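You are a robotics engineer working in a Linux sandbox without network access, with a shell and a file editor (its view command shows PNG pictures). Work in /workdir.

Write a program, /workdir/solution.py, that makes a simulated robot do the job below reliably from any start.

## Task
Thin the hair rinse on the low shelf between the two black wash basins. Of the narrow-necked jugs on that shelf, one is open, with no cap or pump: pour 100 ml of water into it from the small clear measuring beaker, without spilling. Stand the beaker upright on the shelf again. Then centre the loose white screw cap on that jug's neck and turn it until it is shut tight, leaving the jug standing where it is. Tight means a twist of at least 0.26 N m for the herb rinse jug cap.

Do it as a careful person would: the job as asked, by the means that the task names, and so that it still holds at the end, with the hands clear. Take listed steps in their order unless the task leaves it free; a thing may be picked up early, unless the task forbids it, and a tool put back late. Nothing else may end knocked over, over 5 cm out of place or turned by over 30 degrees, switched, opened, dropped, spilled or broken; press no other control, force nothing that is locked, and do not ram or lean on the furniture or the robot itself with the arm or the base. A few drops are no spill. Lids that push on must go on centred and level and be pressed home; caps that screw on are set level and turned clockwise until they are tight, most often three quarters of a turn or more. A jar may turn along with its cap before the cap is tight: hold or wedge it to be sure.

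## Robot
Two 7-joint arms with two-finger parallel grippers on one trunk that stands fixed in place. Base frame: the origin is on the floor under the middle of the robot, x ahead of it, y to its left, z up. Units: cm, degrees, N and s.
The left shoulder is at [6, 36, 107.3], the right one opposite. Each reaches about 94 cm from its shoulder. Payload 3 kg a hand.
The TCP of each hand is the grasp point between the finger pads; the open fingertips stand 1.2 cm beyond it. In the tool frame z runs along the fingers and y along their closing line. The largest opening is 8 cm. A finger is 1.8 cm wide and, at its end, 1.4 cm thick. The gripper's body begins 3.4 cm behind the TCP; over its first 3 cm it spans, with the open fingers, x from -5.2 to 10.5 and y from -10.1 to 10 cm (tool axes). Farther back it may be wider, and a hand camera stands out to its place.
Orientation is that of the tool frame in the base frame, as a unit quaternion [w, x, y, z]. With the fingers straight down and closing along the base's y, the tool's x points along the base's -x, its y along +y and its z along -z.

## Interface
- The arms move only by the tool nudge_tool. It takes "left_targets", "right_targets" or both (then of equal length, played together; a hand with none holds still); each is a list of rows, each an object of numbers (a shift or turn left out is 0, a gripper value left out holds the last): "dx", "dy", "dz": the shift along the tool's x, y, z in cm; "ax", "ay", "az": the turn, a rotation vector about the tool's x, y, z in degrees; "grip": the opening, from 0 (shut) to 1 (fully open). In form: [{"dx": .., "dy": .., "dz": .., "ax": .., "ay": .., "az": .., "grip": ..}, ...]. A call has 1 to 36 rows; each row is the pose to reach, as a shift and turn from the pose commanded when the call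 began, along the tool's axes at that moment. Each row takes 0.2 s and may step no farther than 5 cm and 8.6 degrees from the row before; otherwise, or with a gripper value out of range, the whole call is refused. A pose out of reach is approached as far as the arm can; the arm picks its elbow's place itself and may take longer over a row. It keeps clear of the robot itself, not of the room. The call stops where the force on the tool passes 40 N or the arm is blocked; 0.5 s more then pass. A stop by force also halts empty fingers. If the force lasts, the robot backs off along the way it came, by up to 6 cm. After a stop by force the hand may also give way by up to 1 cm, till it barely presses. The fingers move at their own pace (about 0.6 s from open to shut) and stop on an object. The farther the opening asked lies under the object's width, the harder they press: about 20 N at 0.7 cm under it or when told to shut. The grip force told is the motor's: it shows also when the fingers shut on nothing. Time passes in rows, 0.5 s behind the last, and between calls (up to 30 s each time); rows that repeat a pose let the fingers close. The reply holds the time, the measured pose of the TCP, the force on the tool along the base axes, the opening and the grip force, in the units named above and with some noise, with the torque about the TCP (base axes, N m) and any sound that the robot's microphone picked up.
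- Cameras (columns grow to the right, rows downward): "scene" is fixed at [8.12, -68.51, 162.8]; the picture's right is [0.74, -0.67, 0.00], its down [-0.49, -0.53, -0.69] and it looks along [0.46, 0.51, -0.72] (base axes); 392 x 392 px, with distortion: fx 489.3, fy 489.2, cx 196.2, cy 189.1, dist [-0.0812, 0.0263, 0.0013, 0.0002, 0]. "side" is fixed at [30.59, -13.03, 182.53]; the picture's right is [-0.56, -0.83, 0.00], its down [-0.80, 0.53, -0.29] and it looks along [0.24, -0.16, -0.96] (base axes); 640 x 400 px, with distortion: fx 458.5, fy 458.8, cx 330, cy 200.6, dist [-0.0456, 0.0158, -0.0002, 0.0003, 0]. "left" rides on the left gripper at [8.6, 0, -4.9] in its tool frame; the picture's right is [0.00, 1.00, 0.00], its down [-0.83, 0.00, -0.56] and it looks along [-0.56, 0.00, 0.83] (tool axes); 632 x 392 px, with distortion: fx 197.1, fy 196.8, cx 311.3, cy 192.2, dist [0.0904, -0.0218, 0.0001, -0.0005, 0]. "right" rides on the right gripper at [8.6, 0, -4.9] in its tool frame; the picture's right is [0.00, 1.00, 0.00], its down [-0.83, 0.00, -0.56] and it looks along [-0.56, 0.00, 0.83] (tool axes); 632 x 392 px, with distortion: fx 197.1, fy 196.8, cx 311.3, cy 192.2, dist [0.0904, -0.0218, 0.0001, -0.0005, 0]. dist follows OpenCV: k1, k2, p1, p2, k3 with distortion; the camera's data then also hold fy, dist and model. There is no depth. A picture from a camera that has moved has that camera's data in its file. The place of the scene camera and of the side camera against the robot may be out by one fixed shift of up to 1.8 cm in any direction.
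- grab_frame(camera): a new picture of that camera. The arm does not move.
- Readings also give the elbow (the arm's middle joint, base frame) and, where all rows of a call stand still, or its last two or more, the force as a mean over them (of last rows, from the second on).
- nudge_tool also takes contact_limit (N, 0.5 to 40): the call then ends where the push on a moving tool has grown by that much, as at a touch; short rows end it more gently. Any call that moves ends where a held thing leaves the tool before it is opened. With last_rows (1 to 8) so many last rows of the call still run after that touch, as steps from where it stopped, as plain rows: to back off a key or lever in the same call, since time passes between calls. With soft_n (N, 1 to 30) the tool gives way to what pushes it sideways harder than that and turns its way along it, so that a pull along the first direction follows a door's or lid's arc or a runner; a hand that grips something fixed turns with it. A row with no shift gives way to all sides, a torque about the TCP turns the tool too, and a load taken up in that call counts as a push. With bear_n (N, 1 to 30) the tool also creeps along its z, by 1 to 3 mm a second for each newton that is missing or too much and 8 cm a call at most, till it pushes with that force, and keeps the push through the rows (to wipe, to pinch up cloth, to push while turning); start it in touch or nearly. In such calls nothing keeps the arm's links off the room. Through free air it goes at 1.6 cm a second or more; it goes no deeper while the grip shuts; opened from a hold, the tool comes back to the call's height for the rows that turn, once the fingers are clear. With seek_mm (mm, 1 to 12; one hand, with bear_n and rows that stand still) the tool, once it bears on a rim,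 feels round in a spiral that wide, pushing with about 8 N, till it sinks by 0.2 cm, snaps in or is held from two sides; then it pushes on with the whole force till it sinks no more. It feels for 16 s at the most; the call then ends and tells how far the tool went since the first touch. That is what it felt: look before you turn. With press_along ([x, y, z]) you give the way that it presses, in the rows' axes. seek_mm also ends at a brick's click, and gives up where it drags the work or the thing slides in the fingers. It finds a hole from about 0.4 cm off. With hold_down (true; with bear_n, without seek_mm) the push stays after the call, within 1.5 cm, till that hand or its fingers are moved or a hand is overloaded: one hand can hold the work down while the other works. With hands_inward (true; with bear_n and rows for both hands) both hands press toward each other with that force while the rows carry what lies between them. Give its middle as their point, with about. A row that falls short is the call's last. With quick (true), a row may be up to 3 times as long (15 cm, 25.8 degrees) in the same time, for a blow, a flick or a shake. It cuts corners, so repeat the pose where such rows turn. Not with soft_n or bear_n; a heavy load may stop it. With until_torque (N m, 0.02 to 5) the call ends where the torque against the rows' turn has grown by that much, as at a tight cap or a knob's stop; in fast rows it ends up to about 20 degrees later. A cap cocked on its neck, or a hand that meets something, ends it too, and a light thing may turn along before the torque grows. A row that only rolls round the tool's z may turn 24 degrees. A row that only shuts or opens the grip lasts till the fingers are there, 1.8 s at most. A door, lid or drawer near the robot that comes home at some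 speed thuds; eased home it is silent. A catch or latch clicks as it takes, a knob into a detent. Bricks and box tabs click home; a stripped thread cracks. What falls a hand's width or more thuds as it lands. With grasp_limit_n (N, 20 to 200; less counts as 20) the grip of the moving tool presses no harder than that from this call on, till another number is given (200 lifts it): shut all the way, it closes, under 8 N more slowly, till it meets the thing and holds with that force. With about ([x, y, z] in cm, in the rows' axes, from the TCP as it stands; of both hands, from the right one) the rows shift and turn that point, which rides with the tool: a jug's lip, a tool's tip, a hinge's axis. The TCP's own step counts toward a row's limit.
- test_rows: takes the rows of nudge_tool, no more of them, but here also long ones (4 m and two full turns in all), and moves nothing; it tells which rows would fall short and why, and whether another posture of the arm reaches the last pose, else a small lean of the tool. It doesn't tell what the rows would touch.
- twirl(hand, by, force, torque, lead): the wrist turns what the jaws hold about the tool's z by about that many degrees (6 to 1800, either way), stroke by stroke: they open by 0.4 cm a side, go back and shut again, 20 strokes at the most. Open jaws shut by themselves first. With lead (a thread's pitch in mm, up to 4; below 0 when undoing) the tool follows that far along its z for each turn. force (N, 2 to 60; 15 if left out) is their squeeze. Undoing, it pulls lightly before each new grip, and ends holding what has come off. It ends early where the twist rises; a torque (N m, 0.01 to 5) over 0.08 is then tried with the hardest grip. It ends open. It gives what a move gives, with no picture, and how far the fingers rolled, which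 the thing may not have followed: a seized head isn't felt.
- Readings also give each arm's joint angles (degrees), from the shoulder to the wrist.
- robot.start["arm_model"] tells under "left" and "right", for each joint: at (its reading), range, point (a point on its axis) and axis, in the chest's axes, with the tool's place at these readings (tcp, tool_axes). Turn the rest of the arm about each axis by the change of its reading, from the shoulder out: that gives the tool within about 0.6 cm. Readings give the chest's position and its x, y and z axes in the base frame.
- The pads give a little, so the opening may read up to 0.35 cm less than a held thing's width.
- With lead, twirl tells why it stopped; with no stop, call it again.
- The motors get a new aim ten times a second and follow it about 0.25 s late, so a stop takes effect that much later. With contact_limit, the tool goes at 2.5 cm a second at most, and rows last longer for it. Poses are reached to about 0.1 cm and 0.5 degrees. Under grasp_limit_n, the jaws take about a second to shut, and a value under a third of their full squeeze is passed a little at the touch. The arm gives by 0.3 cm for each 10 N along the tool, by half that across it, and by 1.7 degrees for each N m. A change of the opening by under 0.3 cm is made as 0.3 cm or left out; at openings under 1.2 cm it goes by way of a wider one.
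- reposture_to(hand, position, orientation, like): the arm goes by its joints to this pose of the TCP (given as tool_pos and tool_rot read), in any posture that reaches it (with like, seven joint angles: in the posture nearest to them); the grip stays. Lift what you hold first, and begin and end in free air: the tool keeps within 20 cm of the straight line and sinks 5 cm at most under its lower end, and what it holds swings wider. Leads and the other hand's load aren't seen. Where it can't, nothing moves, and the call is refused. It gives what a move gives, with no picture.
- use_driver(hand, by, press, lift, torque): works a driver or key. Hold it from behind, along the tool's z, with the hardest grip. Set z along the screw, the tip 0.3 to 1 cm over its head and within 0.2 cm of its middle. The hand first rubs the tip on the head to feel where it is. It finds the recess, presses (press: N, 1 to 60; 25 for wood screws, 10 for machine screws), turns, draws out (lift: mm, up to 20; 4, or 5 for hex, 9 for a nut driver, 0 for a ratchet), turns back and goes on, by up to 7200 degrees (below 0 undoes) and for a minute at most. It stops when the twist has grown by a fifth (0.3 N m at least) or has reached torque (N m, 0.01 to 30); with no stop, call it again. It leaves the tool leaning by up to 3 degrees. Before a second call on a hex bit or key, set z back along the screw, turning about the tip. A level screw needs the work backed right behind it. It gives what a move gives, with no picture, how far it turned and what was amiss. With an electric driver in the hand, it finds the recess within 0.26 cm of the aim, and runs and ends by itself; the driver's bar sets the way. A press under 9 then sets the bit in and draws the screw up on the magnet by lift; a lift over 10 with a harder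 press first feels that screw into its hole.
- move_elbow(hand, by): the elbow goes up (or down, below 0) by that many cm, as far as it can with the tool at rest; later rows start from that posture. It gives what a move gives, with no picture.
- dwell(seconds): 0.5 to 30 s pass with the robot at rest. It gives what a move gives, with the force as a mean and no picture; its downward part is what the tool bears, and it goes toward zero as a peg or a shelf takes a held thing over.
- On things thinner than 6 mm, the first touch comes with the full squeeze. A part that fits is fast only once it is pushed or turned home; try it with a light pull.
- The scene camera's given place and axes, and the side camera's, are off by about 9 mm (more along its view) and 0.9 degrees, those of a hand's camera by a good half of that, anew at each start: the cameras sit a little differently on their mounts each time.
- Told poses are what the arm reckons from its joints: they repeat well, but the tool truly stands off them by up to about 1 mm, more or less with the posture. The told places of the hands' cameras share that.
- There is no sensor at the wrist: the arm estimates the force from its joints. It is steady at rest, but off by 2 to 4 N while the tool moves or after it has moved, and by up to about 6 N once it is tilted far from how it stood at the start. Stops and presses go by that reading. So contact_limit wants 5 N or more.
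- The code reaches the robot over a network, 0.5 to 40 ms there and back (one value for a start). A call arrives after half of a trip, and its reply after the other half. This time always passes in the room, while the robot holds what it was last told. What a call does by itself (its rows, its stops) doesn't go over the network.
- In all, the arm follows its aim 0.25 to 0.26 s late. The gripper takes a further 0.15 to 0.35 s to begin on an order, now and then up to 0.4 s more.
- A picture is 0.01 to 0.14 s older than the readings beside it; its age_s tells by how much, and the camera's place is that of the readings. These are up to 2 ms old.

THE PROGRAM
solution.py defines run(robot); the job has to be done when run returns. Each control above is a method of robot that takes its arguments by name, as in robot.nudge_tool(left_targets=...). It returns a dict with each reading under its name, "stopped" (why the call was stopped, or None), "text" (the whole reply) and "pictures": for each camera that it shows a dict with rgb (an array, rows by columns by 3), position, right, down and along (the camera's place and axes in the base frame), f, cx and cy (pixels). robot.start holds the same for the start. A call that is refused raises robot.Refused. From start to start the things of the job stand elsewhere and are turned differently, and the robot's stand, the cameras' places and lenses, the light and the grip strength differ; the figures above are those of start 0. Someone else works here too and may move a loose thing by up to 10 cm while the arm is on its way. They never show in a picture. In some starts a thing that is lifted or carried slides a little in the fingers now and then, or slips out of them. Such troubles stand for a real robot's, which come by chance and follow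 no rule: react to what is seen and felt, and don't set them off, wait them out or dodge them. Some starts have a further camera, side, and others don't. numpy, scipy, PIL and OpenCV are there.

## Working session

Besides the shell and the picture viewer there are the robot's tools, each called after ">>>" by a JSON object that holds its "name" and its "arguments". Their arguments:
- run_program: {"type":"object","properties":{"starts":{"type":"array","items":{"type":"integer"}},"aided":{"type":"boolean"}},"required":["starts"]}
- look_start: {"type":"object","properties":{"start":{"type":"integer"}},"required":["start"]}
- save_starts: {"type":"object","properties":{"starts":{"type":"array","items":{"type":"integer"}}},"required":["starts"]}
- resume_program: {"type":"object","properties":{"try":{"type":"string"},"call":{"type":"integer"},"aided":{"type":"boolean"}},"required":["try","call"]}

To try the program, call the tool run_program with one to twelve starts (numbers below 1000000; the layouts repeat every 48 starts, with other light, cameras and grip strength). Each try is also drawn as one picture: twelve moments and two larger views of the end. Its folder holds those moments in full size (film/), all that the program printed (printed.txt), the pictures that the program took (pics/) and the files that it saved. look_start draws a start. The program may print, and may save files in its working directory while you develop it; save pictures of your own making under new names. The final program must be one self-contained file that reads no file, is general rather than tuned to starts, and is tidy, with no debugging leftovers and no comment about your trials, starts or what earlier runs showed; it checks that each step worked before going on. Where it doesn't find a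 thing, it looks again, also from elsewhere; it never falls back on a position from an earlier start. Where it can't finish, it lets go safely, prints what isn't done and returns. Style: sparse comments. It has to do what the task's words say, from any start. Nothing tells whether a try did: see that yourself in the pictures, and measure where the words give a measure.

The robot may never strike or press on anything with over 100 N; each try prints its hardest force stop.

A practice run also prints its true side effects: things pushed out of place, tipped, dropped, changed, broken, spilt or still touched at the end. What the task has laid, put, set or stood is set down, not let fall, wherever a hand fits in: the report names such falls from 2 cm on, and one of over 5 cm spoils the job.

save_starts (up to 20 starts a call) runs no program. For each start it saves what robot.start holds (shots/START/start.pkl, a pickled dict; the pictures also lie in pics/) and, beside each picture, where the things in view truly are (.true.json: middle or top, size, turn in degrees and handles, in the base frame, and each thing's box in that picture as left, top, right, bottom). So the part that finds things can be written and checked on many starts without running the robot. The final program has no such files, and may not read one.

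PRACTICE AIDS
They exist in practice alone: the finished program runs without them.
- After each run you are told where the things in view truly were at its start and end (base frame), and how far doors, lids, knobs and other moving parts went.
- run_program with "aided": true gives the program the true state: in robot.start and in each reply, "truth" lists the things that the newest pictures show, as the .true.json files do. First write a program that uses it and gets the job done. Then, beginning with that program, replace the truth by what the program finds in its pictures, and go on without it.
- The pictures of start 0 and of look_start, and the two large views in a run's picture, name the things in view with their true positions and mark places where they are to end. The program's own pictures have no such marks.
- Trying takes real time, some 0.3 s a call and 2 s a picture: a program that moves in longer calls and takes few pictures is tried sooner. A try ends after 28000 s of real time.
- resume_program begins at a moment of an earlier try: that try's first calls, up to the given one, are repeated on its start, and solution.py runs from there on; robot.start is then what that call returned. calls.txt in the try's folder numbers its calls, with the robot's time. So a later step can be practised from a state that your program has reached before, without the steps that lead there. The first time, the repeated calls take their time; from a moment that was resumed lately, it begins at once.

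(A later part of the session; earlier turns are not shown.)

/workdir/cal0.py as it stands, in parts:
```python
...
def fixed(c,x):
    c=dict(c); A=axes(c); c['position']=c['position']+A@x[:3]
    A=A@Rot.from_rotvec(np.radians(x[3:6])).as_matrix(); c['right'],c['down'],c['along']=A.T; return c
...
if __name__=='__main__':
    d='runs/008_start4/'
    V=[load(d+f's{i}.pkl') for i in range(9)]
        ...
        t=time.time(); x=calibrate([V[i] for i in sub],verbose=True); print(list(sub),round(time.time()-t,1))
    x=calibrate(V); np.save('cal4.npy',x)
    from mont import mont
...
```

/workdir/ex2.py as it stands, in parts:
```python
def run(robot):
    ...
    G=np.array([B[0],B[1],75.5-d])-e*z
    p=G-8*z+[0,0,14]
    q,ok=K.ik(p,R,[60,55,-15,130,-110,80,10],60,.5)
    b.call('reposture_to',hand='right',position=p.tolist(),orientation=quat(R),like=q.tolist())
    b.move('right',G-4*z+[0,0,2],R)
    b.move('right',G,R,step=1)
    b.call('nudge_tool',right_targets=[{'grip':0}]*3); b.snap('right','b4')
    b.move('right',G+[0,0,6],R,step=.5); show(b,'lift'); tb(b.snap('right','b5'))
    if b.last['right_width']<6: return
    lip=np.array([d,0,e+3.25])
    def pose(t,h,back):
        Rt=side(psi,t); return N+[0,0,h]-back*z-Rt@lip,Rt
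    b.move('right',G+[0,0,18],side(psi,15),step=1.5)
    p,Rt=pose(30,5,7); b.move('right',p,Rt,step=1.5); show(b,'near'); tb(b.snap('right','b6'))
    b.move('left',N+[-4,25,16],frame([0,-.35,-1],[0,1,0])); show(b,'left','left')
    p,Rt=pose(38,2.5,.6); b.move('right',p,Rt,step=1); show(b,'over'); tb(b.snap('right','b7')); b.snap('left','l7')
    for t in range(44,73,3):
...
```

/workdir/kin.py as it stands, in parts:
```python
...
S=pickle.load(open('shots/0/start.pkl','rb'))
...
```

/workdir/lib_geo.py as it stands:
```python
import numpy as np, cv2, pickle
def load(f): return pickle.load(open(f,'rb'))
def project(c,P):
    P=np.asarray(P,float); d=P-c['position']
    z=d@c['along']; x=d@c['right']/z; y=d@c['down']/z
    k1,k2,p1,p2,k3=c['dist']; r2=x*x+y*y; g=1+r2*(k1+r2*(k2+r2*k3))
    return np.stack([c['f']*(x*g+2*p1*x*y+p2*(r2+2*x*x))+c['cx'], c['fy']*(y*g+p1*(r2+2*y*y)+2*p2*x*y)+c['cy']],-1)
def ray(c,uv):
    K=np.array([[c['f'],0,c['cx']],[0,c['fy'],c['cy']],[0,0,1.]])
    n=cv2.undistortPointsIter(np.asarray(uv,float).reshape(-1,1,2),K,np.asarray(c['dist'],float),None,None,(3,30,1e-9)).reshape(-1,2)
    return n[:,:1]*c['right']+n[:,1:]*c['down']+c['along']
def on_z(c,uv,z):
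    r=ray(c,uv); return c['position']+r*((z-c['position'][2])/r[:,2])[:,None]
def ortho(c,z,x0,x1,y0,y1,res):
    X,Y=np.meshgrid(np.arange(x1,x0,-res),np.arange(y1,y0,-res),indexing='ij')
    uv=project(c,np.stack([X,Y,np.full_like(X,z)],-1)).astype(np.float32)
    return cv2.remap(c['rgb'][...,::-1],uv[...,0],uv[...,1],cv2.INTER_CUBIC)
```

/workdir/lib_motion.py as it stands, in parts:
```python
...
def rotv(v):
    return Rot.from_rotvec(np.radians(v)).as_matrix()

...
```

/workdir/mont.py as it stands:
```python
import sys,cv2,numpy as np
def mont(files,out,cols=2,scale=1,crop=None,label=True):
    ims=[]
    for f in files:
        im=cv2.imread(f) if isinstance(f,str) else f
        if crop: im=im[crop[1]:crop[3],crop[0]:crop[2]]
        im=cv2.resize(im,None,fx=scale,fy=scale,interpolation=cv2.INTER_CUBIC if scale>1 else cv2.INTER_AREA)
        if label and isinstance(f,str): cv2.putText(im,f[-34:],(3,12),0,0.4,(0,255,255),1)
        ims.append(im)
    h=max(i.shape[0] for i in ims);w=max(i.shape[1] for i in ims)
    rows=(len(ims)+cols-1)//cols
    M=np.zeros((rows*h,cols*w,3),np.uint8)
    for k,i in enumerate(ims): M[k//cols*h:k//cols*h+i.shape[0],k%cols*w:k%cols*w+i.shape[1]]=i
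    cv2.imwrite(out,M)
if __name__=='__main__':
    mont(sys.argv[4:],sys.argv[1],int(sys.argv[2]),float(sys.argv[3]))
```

View /workdir/v/a.png

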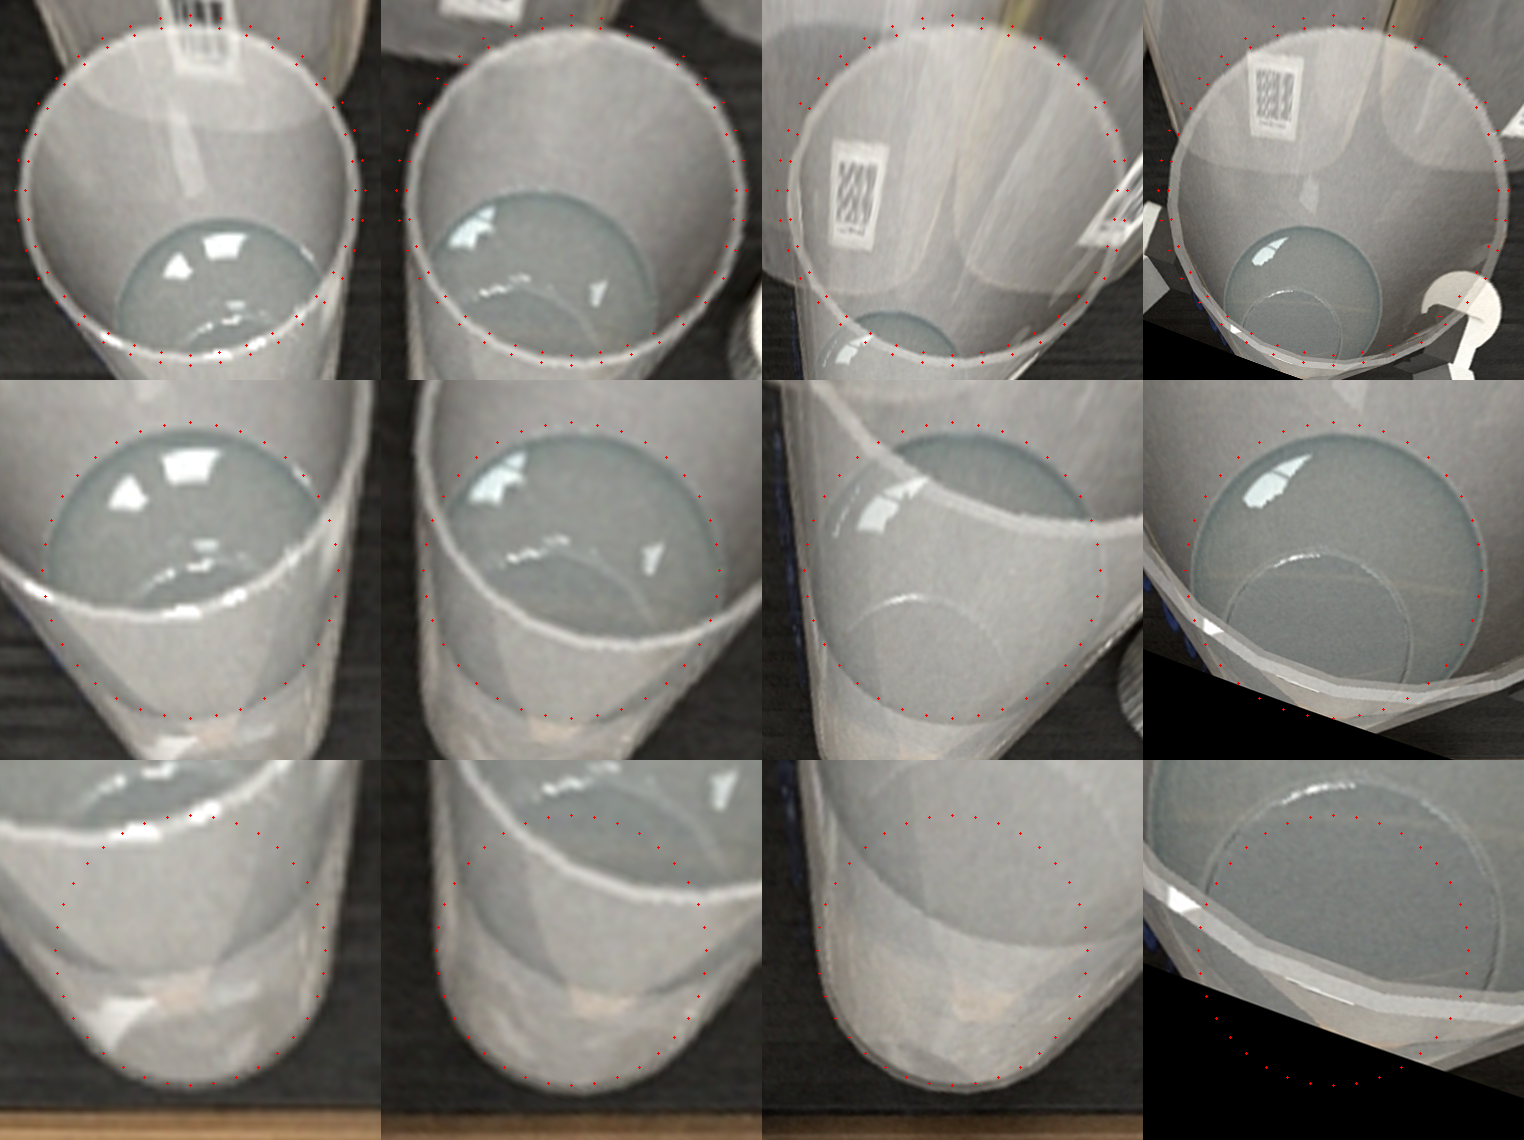

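```bash
cd /workdir; cat > t4.py <<'E'
from cal0 import *
from mont import mont
from scipy.optimize import minimize, brentq
from lib_motion import rotv,unit
x=np.load('cal0.npy')
H=10.;RT=3.25;RB=2.55;FLOOR=.2
def rin(h): return RB+(RT-RB)*h/H
def volume(h0,tilt):
    h=FLOOR+(H-FLOOR)*(np.arange(400)+.5)/400; r=rin(h)
    u=np.clip((h-h0)/max(np.tan(np.radians(tilt)),1e-4)/r,-1,1)
    return (r*r*(np.arccos(u)-u*np.sqrt(1-u*u))).sum()*(H-FLOOR)/400
def held(tilt): return volume(H-RT*np.tan(np.radians(tilt)),tilt)
def sample(img,uv):
    uv=uv.astype(np.float32); s=uv.shape[:-1]; uv=uv.reshape(-1,s[-1],2)
    return cv2.remap(img,uv[...,0],uv[...,1],cv2.INTER_LINEAR,borderMode=cv2.BORDER_REPLICATE).reshape(s+img.shape[2:])
def tool(c):
    w,a,b,d=c['reading']['right_tool_rot']; return np.array(c['reading']['right_tool_pos']),Rot.from_quat([a,b,d,w]).as_matrix()
th=np.linspace(0,2*np.pi,128,endpoint=False); U=np.c_[0*th,np.sin(th),np.cos(th)]
def rim(c,v,radii):
    p,R=tool(c); Q=R@rotv([0,v[3],v[4]]); return (p+R@v[:3])+np.asarray(radii)[:,None,None]*(U@Q.T)
def fit_rim(c):
    g=cv2.GaussianBlur(c['rgb'].astype(np.float32).mean(2),(0,0),.7)
    def sc(v):
        a,m,b=sample(g,project(c,rim(c,v,[3.14,3.29,3.44]))); return -np.mean(np.tanh((m-a)/10)+np.tanh((m-b)/10))
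    G=[np.array([d,0,e,t,0]) for d in np.arange(2.6,4.3,.1) for e in np.arange(0,1.2,.1) for t in (-4,0,4)]
    G.sort(key=sc); best=None
    for v in G[:4]:
        s=minimize(sc,v,method='Nelder-Mead',options=dict(initial_simplex=v+np.r_[np.zeros((1,5)),np.diag([.08,.08,.08,1.5,1.5])],xatol=.005,fatol=1e-3))
        if best is None or s.fun<best.fun: best=s
    return best.x,-best.fun
def water_edge(c,v,h0):
    p,R=tool(c); Q=R@rotv([0,v[3],v[4]]); a=Q[:,0]; foot=p+R@v[:3]-H*a; u=U@Q.T
    k=(RT-RB)/H; h=(h0*a[2]-RB*u[:,2])/(a[2]+k*u[:,2])
    return foot+h[:,None]*a+rin(h)[:,None]*u,h,np.degrees(np.arccos(a[2]))
def fit_level(c,v):
    f=cv2.GaussianBlur(c['rgb'].astype(np.float32),(0,0),.7); teal=(f[...,1]+f[...,2])/2-f[...,0]
    hs=np.arange(-10,8,.02); S=[]
    for h0 in hs:
        P,h,t=water_edge(c,v,h0); uv=project(c,P); T=np.roll(uv,-1,0)-np.roll(uv,1,0); n=np.c_[T[:,1],-T[:,0]]/np.linalg.norm(T,axis=1)[:,None]
        n*=np.sign((n[0]*(uv[0]-uv[64])).sum()); ok=(np.cos(th)>0.1)&(h>FLOOR+.1)&(h<H)
        i,o=sample(teal,np.stack([uv-1.5*n,uv+1.5*n])); S.append(np.tanh((i-o)/8)[ok].sum()/max(ok.sum(),25))
    k=int(np.argmax(S)); return hs[k],S[k],volume(hs[k],t),t
if __name__=='__main__':
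  print([(t,round(held(t),1)) for t in range(50,86,3)])
  ims=[]
  for n in ['b4','b5','b6','b7','r44','r50','r56','r59','r65','r71','r99','r100','c0']:
    c=fixed(load(f'runs/007_start0/{n}.pkl'),x); v,s=fit_rim(c); h0,ss,V,t=fit_level(c,v)
    print(n,v.round(2),round(s,2),'h',round(h0,2),round(ss,2),'V',round(V,1),'tilt',round(t,1),'held',round(held(t),1))
    im=cv2.resize(c['rgb'][...,::-1],None,fx=2,fy=2,interpolation=cv2.INTER_CUBIC)
    for p in project(c,rim(c,v,[3.29])[0])[::3]: cv2.circle(im,tuple(np.round(p*2+.5).astype(int)),1,(0,0,255),-1)
    P,h,_=water_edge(c,v,h0)
    for p in project(c,P[h>FLOOR])[::3]: cv2.circle(im,tuple(np.round(p*2+.5).astype(int)),1,(255,0,255),-1)
    if n in('b4','b7','r56','r99','r100','c0'): ims.append(im[320:,350:890])
  mont(ims,'v/a.png',3)
E
python3 t4.py
```

```text
[(50, np.float64(147.4)), (53, np.float64(136.2)), (56, np.float64(123.6)), (59, np.float64(109.3)), (62, np.float64(93.6)), (65, np.float64(77.7)), (68, np.float64(62.4)), (71, np.float64(47.9)), (74, np.float64(34.6)), (77, np.float64(22.7)), (80, np.float64(12.5)), (83, np.float64(4.5))]
b4 [ 3.4   0.04  0.31  0.52 -1.24] 1.6 h 5.64 0.87 V 129.9 tilt 1.3 held 258.9
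b5 [ 3.48  0.07  0.26 -0.63 -0.15] 1.64 h 5.66 0.88 V 130.4 tilt 0.6 held 260.2
b6 [ 3.48  0.12  0.24  0.33 -0.26] 1.04 h 5.66 0.77 V 131.3 tilt 29.6 held 203.6
b7 [ 3.37  0.07  0.28  0.17 -0.39] 1.03 h 5.24 0.66 V 120.7 tilt 37.7 held 184.4
r44 [ 3.39  0.07  0.27 -0.54 -1.28] 0.85 h 5.26 0.67 V 122.3 tilt 44.5 held 165.5
r50 [ 3.46  0.04  0.31 -1.69 -1.9 ] 0.74 h 4.86 0.57 V 113.3 tilt 51.8 held 140.8
r56 [ 3.43  0.08  0.3  -1.6  -0.79] 0.77 h 4.7 0.6 V 111.3 tilt 57.2 held 118.0
r59 [ 3.44  0.09  0.29 -1.76 -0.5 ] 0.74 h 4.54 0.54 V 109.2 tilt 61.0 held 99.0
r65 [ 3.22  0.08  0.33  2.49 -0.06] 0.67 h 3.9 0.67 V 94.5 tilt 62.6 held 90.4
r71 [3.29 0.08 0.31 1.06 0.08] 0.7 h 1.66 0.71 V 62.1 tilt 69.9 held 53.1
r99 [ 3.28  0.07  0.31  1.21 -0.17] 0.67 h 0.92 0.73 V 49.5 tilt 69.8 held 53.8
r100 [ 3.39  0.07  0.26  1.08 -0.37] 1.03 h 2.86 0.76 V 60.4 tilt 37.3 held 185.5
c0 [ 3.48  0.06  0.76 -0.5  -0.65] 1.56 h 2.88 0.85 V 59.5 tilt 0.9 held 259.7
```

View /workdir/v/a.png

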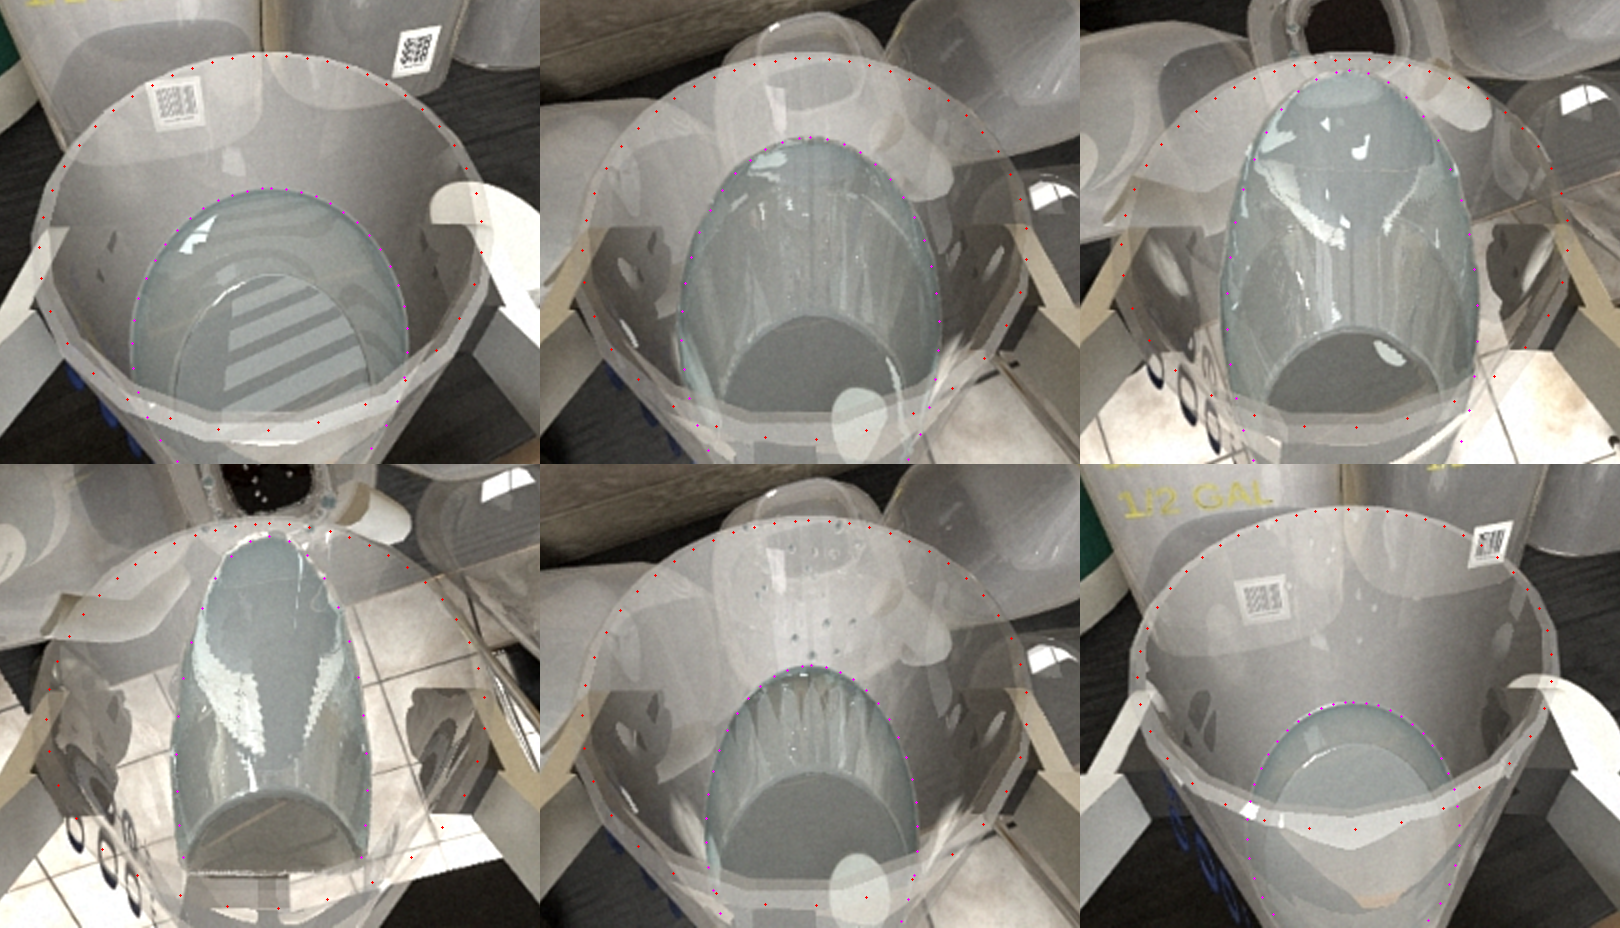

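```bash
cd /workdir; cat > t5.py <<'E'
from t4 import *
ims=[]
for n in ['b5','c0']:
    c=fixed(load(f'runs/007_start0/{n}.pkl'),x); v,s=fit_rim(c); p,R=tool(c); Q=R@rotv([0,v[3],v[4]]); print(c['reading']['right_width'])
    a=np.radians(np.arange(0,360,.25)); r=np.arange(3.7,2.9,-.005)
    P=p+R@v[:3]+r[:,None,None]*(np.c_[0*a,np.sin(a),np.cos(a)]@Q.T)
    im=sample(c['rgb'][...,::-1],project(c,P)).copy()
    for k in range(0,160,20): im[k,::8]=(0,0,255); cv2.putText(im,'%.1f'%r[k],(0,k+4),0,.35,(0,255,255))
    for k in range(0,1440,90): im[:10,k]=(0,0,255)
    ims.append(im)
x4=np.load('cal4.npy'); d='runs/008_start4/'; row=[]
for n in ('s2','s6'):
    im=ortho(fixed(load(d+n+'.pkl'),x4),92.3,70.1,74.9,-33.85,-29.05,4.8/360)
    t=th; cs=np.c_[np.cos(t),np.sin(t)]; q=1.55*cs/((np.abs(cs)**3.2).sum(1)**(1/3.2))[:,None]@rotv([0,0,-4])[:2,:2].T
    for u in q[::3]: cv2.circle(im,(int(round(180-75*(u[1]+(0.03 if n=='s2' else 0.03)))),int(round(180-75*u[0]))),1,(0,0,255),-1)
    row.append(im)
for n in ('s0','s3'):
    im=ortho(fixed(load(d+n+'.pkl'),x4),87.5,58.8-7.2,58.8+7.2,-47.2-7.2,-47.2+7.2,14.4/360)[:360,:360].copy()
    for rr in (5,6.2):
      for t in th[::3]: cv2.circle(im,(int(180+25*rr*np.cos(t)),int(180+25*rr*np.sin(t))),1,(0,0,255),-1)
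    row.append(im)
ims.append(np.hstack([i[:360,:360] for i in row]))
# front elevation of the jugs
c=fixed(load('runs/005_start0/b0.pkl'),x); Y,Z=np.meshgrid(np.arange(-2,-60,-58/1440),np.arange(95,78,-58/1440))
im=sample(c['rgb'][...,::-1],project(c,np.stack([0*Y+66.6,Y,Z],-1)))[:,:1440].copy()
for z in range(80,95,2): k=int((95-z)*1440/58); im[k,::6]=(0,0,255); cv2.putText(im,str(z),(0,k),0,.4,(0,0,255))
for y in range(-10,11,2): k=int((-2+30.8-y)*1440/58); im[::6,k]=(255,0,0)
ims.append(im)
cv2.imwrite('v/a.png',np.vstack(ims))
E
python3 t5.py
```

```text
6.41
6.15
```

View /workdir/v/a.png

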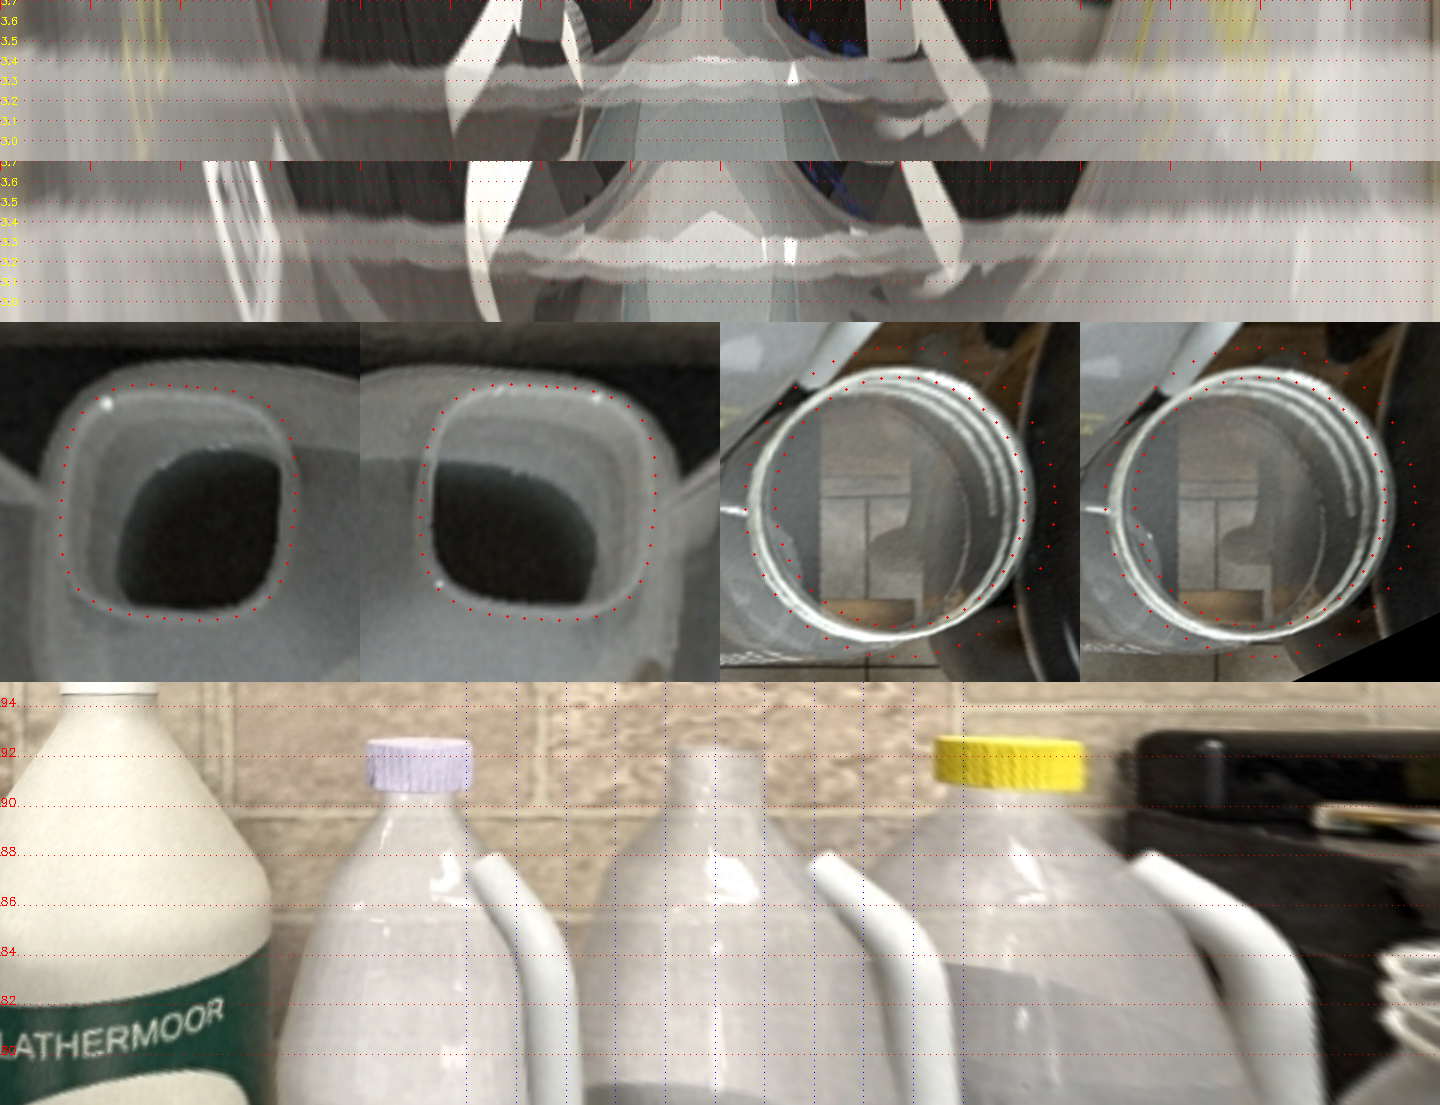

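```bash
cd /workdir; ls; cat lib_motion.py lib_kin.py lib_dbg.py lib_geo.py
```

```text
cal0.npy
cal0.py
cal4.npy
ex1.py
ex2.py
ex3.py
ex4.py
ex5.py
kin.py
lib_dbg.py
lib_geo.py
lib_kin.py
lib_motion.py
mont.py
pics
runs
shots
solution.py
start0
t1.py
t2.py
t3.py
t4.py
t5.py
tab.py
v
import numpy as np, cv2, pickle
from scipy.spatial.transform import Rotation as Rot

def unit(v):
    v = np.asarray(v, float)
    return v / np.linalg.norm(v)

def rotv(v):
    return Rot.from_rotvec(np.radians(v)).as_matrix()

def turn_of(R):
    return np.degrees(Rot.from_matrix(R).as_rotvec())

def quat(R):
    x, y, z, w = Rot.from_matrix(R).as_quat()
    return [float(w), float(x), float(y), float(z)]

def frame(z, x):
    z = unit(z)
    x = unit(np.asarray(x, float) - z * np.dot(x, z))
    return np.column_stack([x, np.cross(z, x), z])

class Bot:
    def __init__(s, robot):
        s.robot = robot; s.last = robot.start; s.log=[]
    def pose(s, h):
        w, x, y, z = s.last[h + '_tool_rot']
        return np.array(s.last[h + '_tool_pos'], float), Rot.from_quat([x, y, z, w]).as_matrix()
    def call(s, name, **kw):
        r = getattr(s.robot, name)(**kw)
        if 'right_tool_pos' in r: s.last = r
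        if r.get('stopped'): print('STOP', name, r['stopped'])
        return r
    def rows(s, h, poses, grip=None):
        p0, R0 = s.pose(h); out = []
        for p, R in poses:
            d = R0.T @ (p - p0); a = turn_of(R0.T @ R)
            r = dict(zip(('dx','dy','dz','ax','ay','az'), map(float, np.r_[d, a])))
            if grip is not None: r['grip'] = grip
            out.append(r)
        return out
    def move(s, h, p=None, R=None, step=3.0, astep=7.0, grip=None, **kw):
        p0, R0 = s.pose(h)
        p = p0 if p is None else np.asarray(p, float); R = R0 if R is None else R
        w = turn_of(R0.T @ R)
        n = int(max(1, np.ceil(np.linalg.norm(p - p0) / step), np.ceil(np.linalg.norm(w) / astep)))
        path = [(p0 + (p - p0) * t, R0 @ rotv(w * t)) for t in np.arange(1, n + 1) / n]
        while path:
            r = s.call('nudge_tool', **{h + '_targets': s.rows(h, path[:22], grip)}, **kw)
            path = path[22:]
            if r['stopped']: break
        return r
    def snap(s, cam, name):
        r = s.robot.grab_frame(camera=cam)
        pic = dict(r['pictures'][cam]); pic['reading'] = {k: v for k, v in s.last.items() if k not in ('pictures',)}
        pic['truth'] = r.get('truth')
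        pickle.dump(pic, open(name + '.pkl', 'wb'))
        cv2.imwrite(name + '.png', pic['rgb'][..., ::-1])
        return r
def rod(a,t):
    K=np.array([[0,-a[2],a[1]],[a[2],0,-a[0]],[-a[1],a[0],0]]); return np.eye(3)+np.sin(t)*K+(1-np.cos(t))*K@K
class Kin:
    def __init__(s,h,start):
        m=start['arm_model'][h]; o=np.array([0,0,107.3])
        s.at=np.array(m['at']); s.lo,s.hi=np.array(m['range']).T; s.pt=np.array(m['point'])+o; s.ax=np.array([unit(a) for a in m['axis']])
        s.tcp=np.array(m['tcp'])+o; s.R=np.array(m['tool_axes']).T
        U,_,V=np.linalg.svd(s.R); s.R=U@V
    def fk(s,q):
        R=np.eye(3);t=np.zeros(3);P=[];A=[]
        for i in range(7):
            p=R@s.pt[i]+t;a=R@s.ax[i];P.append(p);A.append(a)
            Q=rod(a,np.radians(q[i]-s.at[i]));R=Q@R;t=Q@(t-p)+p
        return R@s.tcp+t,R@s.R,np.array(P),np.array(A)
    def ik(s,p,R,q,it=60,center=0.0):
        q=np.array(q,float)
        for k in range(it):
            t,Q,P,A=s.fk(q); e=np.r_[(p-t)/30,Rot.from_matrix(R@Q.T).as_rotvec()]
            J=np.vstack([np.cross(A,t-P).T/30,A.T])
            Ji=J.T@np.linalg.inv(J@J.T+1e-3*np.eye(6)); d=Ji@e
            if center and k<it-8:
                g=np.radians(-np.clip(30-(s.hi-q),0,None)+np.clip(30-(q-s.lo),0,None))
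                d+=center*(np.eye(7)-np.linalg.pinv(J)@J)@g
            elif np.abs(e).max()<1e-3: break
            d*=min(1,0.4/np.abs(d).max()); q=np.clip(q+np.degrees(d),s.lo,s.hi)
        return q,np.abs(e).max()<5e-3
    def margin(s,q): return np.minimum(q-s.lo,s.hi-q).min()
def side(psi,pitch=0,up=1):
    c,s_=np.cos(np.radians(psi)),np.sin(np.radians(psi)); cp,sp=np.cos(np.radians(pitch)),np.sin(np.radians(pitch))
    return frame([c*cp,s_*cp,-sp],up*np.array([c*sp,s_*sp,cp]))
def look(cam,target,up=(0,0,1)):
    al=unit(np.asarray(target,float)-cam); u=unit(np.asarray(up,float)-al*np.dot(up,al))
    x=0.829*u-0.559*al; z=0.559*u+0.829*al
    R=frame(z,x); return np.asarray(cam,float)-R@[8.6,0,-4.9],R
def down(yaw=0,lean=(0,0)):
    return rotv([lean[0],lean[1],0])@rotv([0,0,yaw])@frame([0,0,-1],[-1,0,0])
KEYS=('time_s','chest')+tuple(h+k for h in('left','right') for k in('_tool','_ft','_moment','_width','_grasp','_joint a','_elbow',' joints allow'))
def show(b,tag,h='right'):
    r=b.last; print(tag,'t',r['time_s'],r[h+'_tool_pos'],r[h+'_joint angles'],'F',r[h+'_ft_force'],'M',r[h+'_moment'],'w',r[h+'_width'],r[h+'_grasp_force'])
    extra=[l for l in r['text'].split('\n') if not l.startswith(KEYS)]
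    if extra: print('   ',extra)
def tb(r,names=('beaker',)):
    print('    truth',[(t['centre'],t.get('tilt'),t.get('yaw')) for t in r.get('truth',[]) if any(n in t['name'] for n in names)])
import numpy as np, cv2, pickle
def load(f): return pickle.load(open(f,'rb'))
def project(c,P):
    P=np.asarray(P,float); d=P-c['position']
    z=d@c['along']; x=d@c['right']/z; y=d@c['down']/z
    k1,k2,p1,p2,k3=c['dist']; r2=x*x+y*y; g=1+r2*(k1+r2*(k2+r2*k3))
    return np.stack([c['f']*(x*g+2*p1*x*y+p2*(r2+2*x*x))+c['cx'], c['fy']*(y*g+p1*(r2+2*y*y)+2*p2*x*y)+c['cy']],-1)
def ray(c,uv):
    K=np.array([[c['f'],0,c['cx']],[0,c['fy'],c['cy']],[0,0,1.]])
    n=cv2.undistortPointsIter(np.asarray(uv,float).reshape(-1,1,2),K,np.asarray(c['dist'],float),None,None,(3,30,1e-9)).reshape(-1,2)
    return n[:,:1]*c['right']+n[:,1:]*c['down']+c['along']
def on_z(c,uv,z):
    r=ray(c,uv); return c['position']+r*((z-c['position'][2])/r[:,2])[:,None]
def ortho(c,z,x0,x1,y0,y1,res):
    X,Y=np.meshgrid(np.arange(x1,x0,-res),np.arange(y1,y0,-res),indexing='ij')
    uv=project(c,np.stack([X,Y,np.full_like(X,z)],-1)).astype(np.float32)
    return cv2.remap(c['rgb'][...,::-1],uv[...,0],uv[...,1],cv2.INTER_CUBIC)
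```

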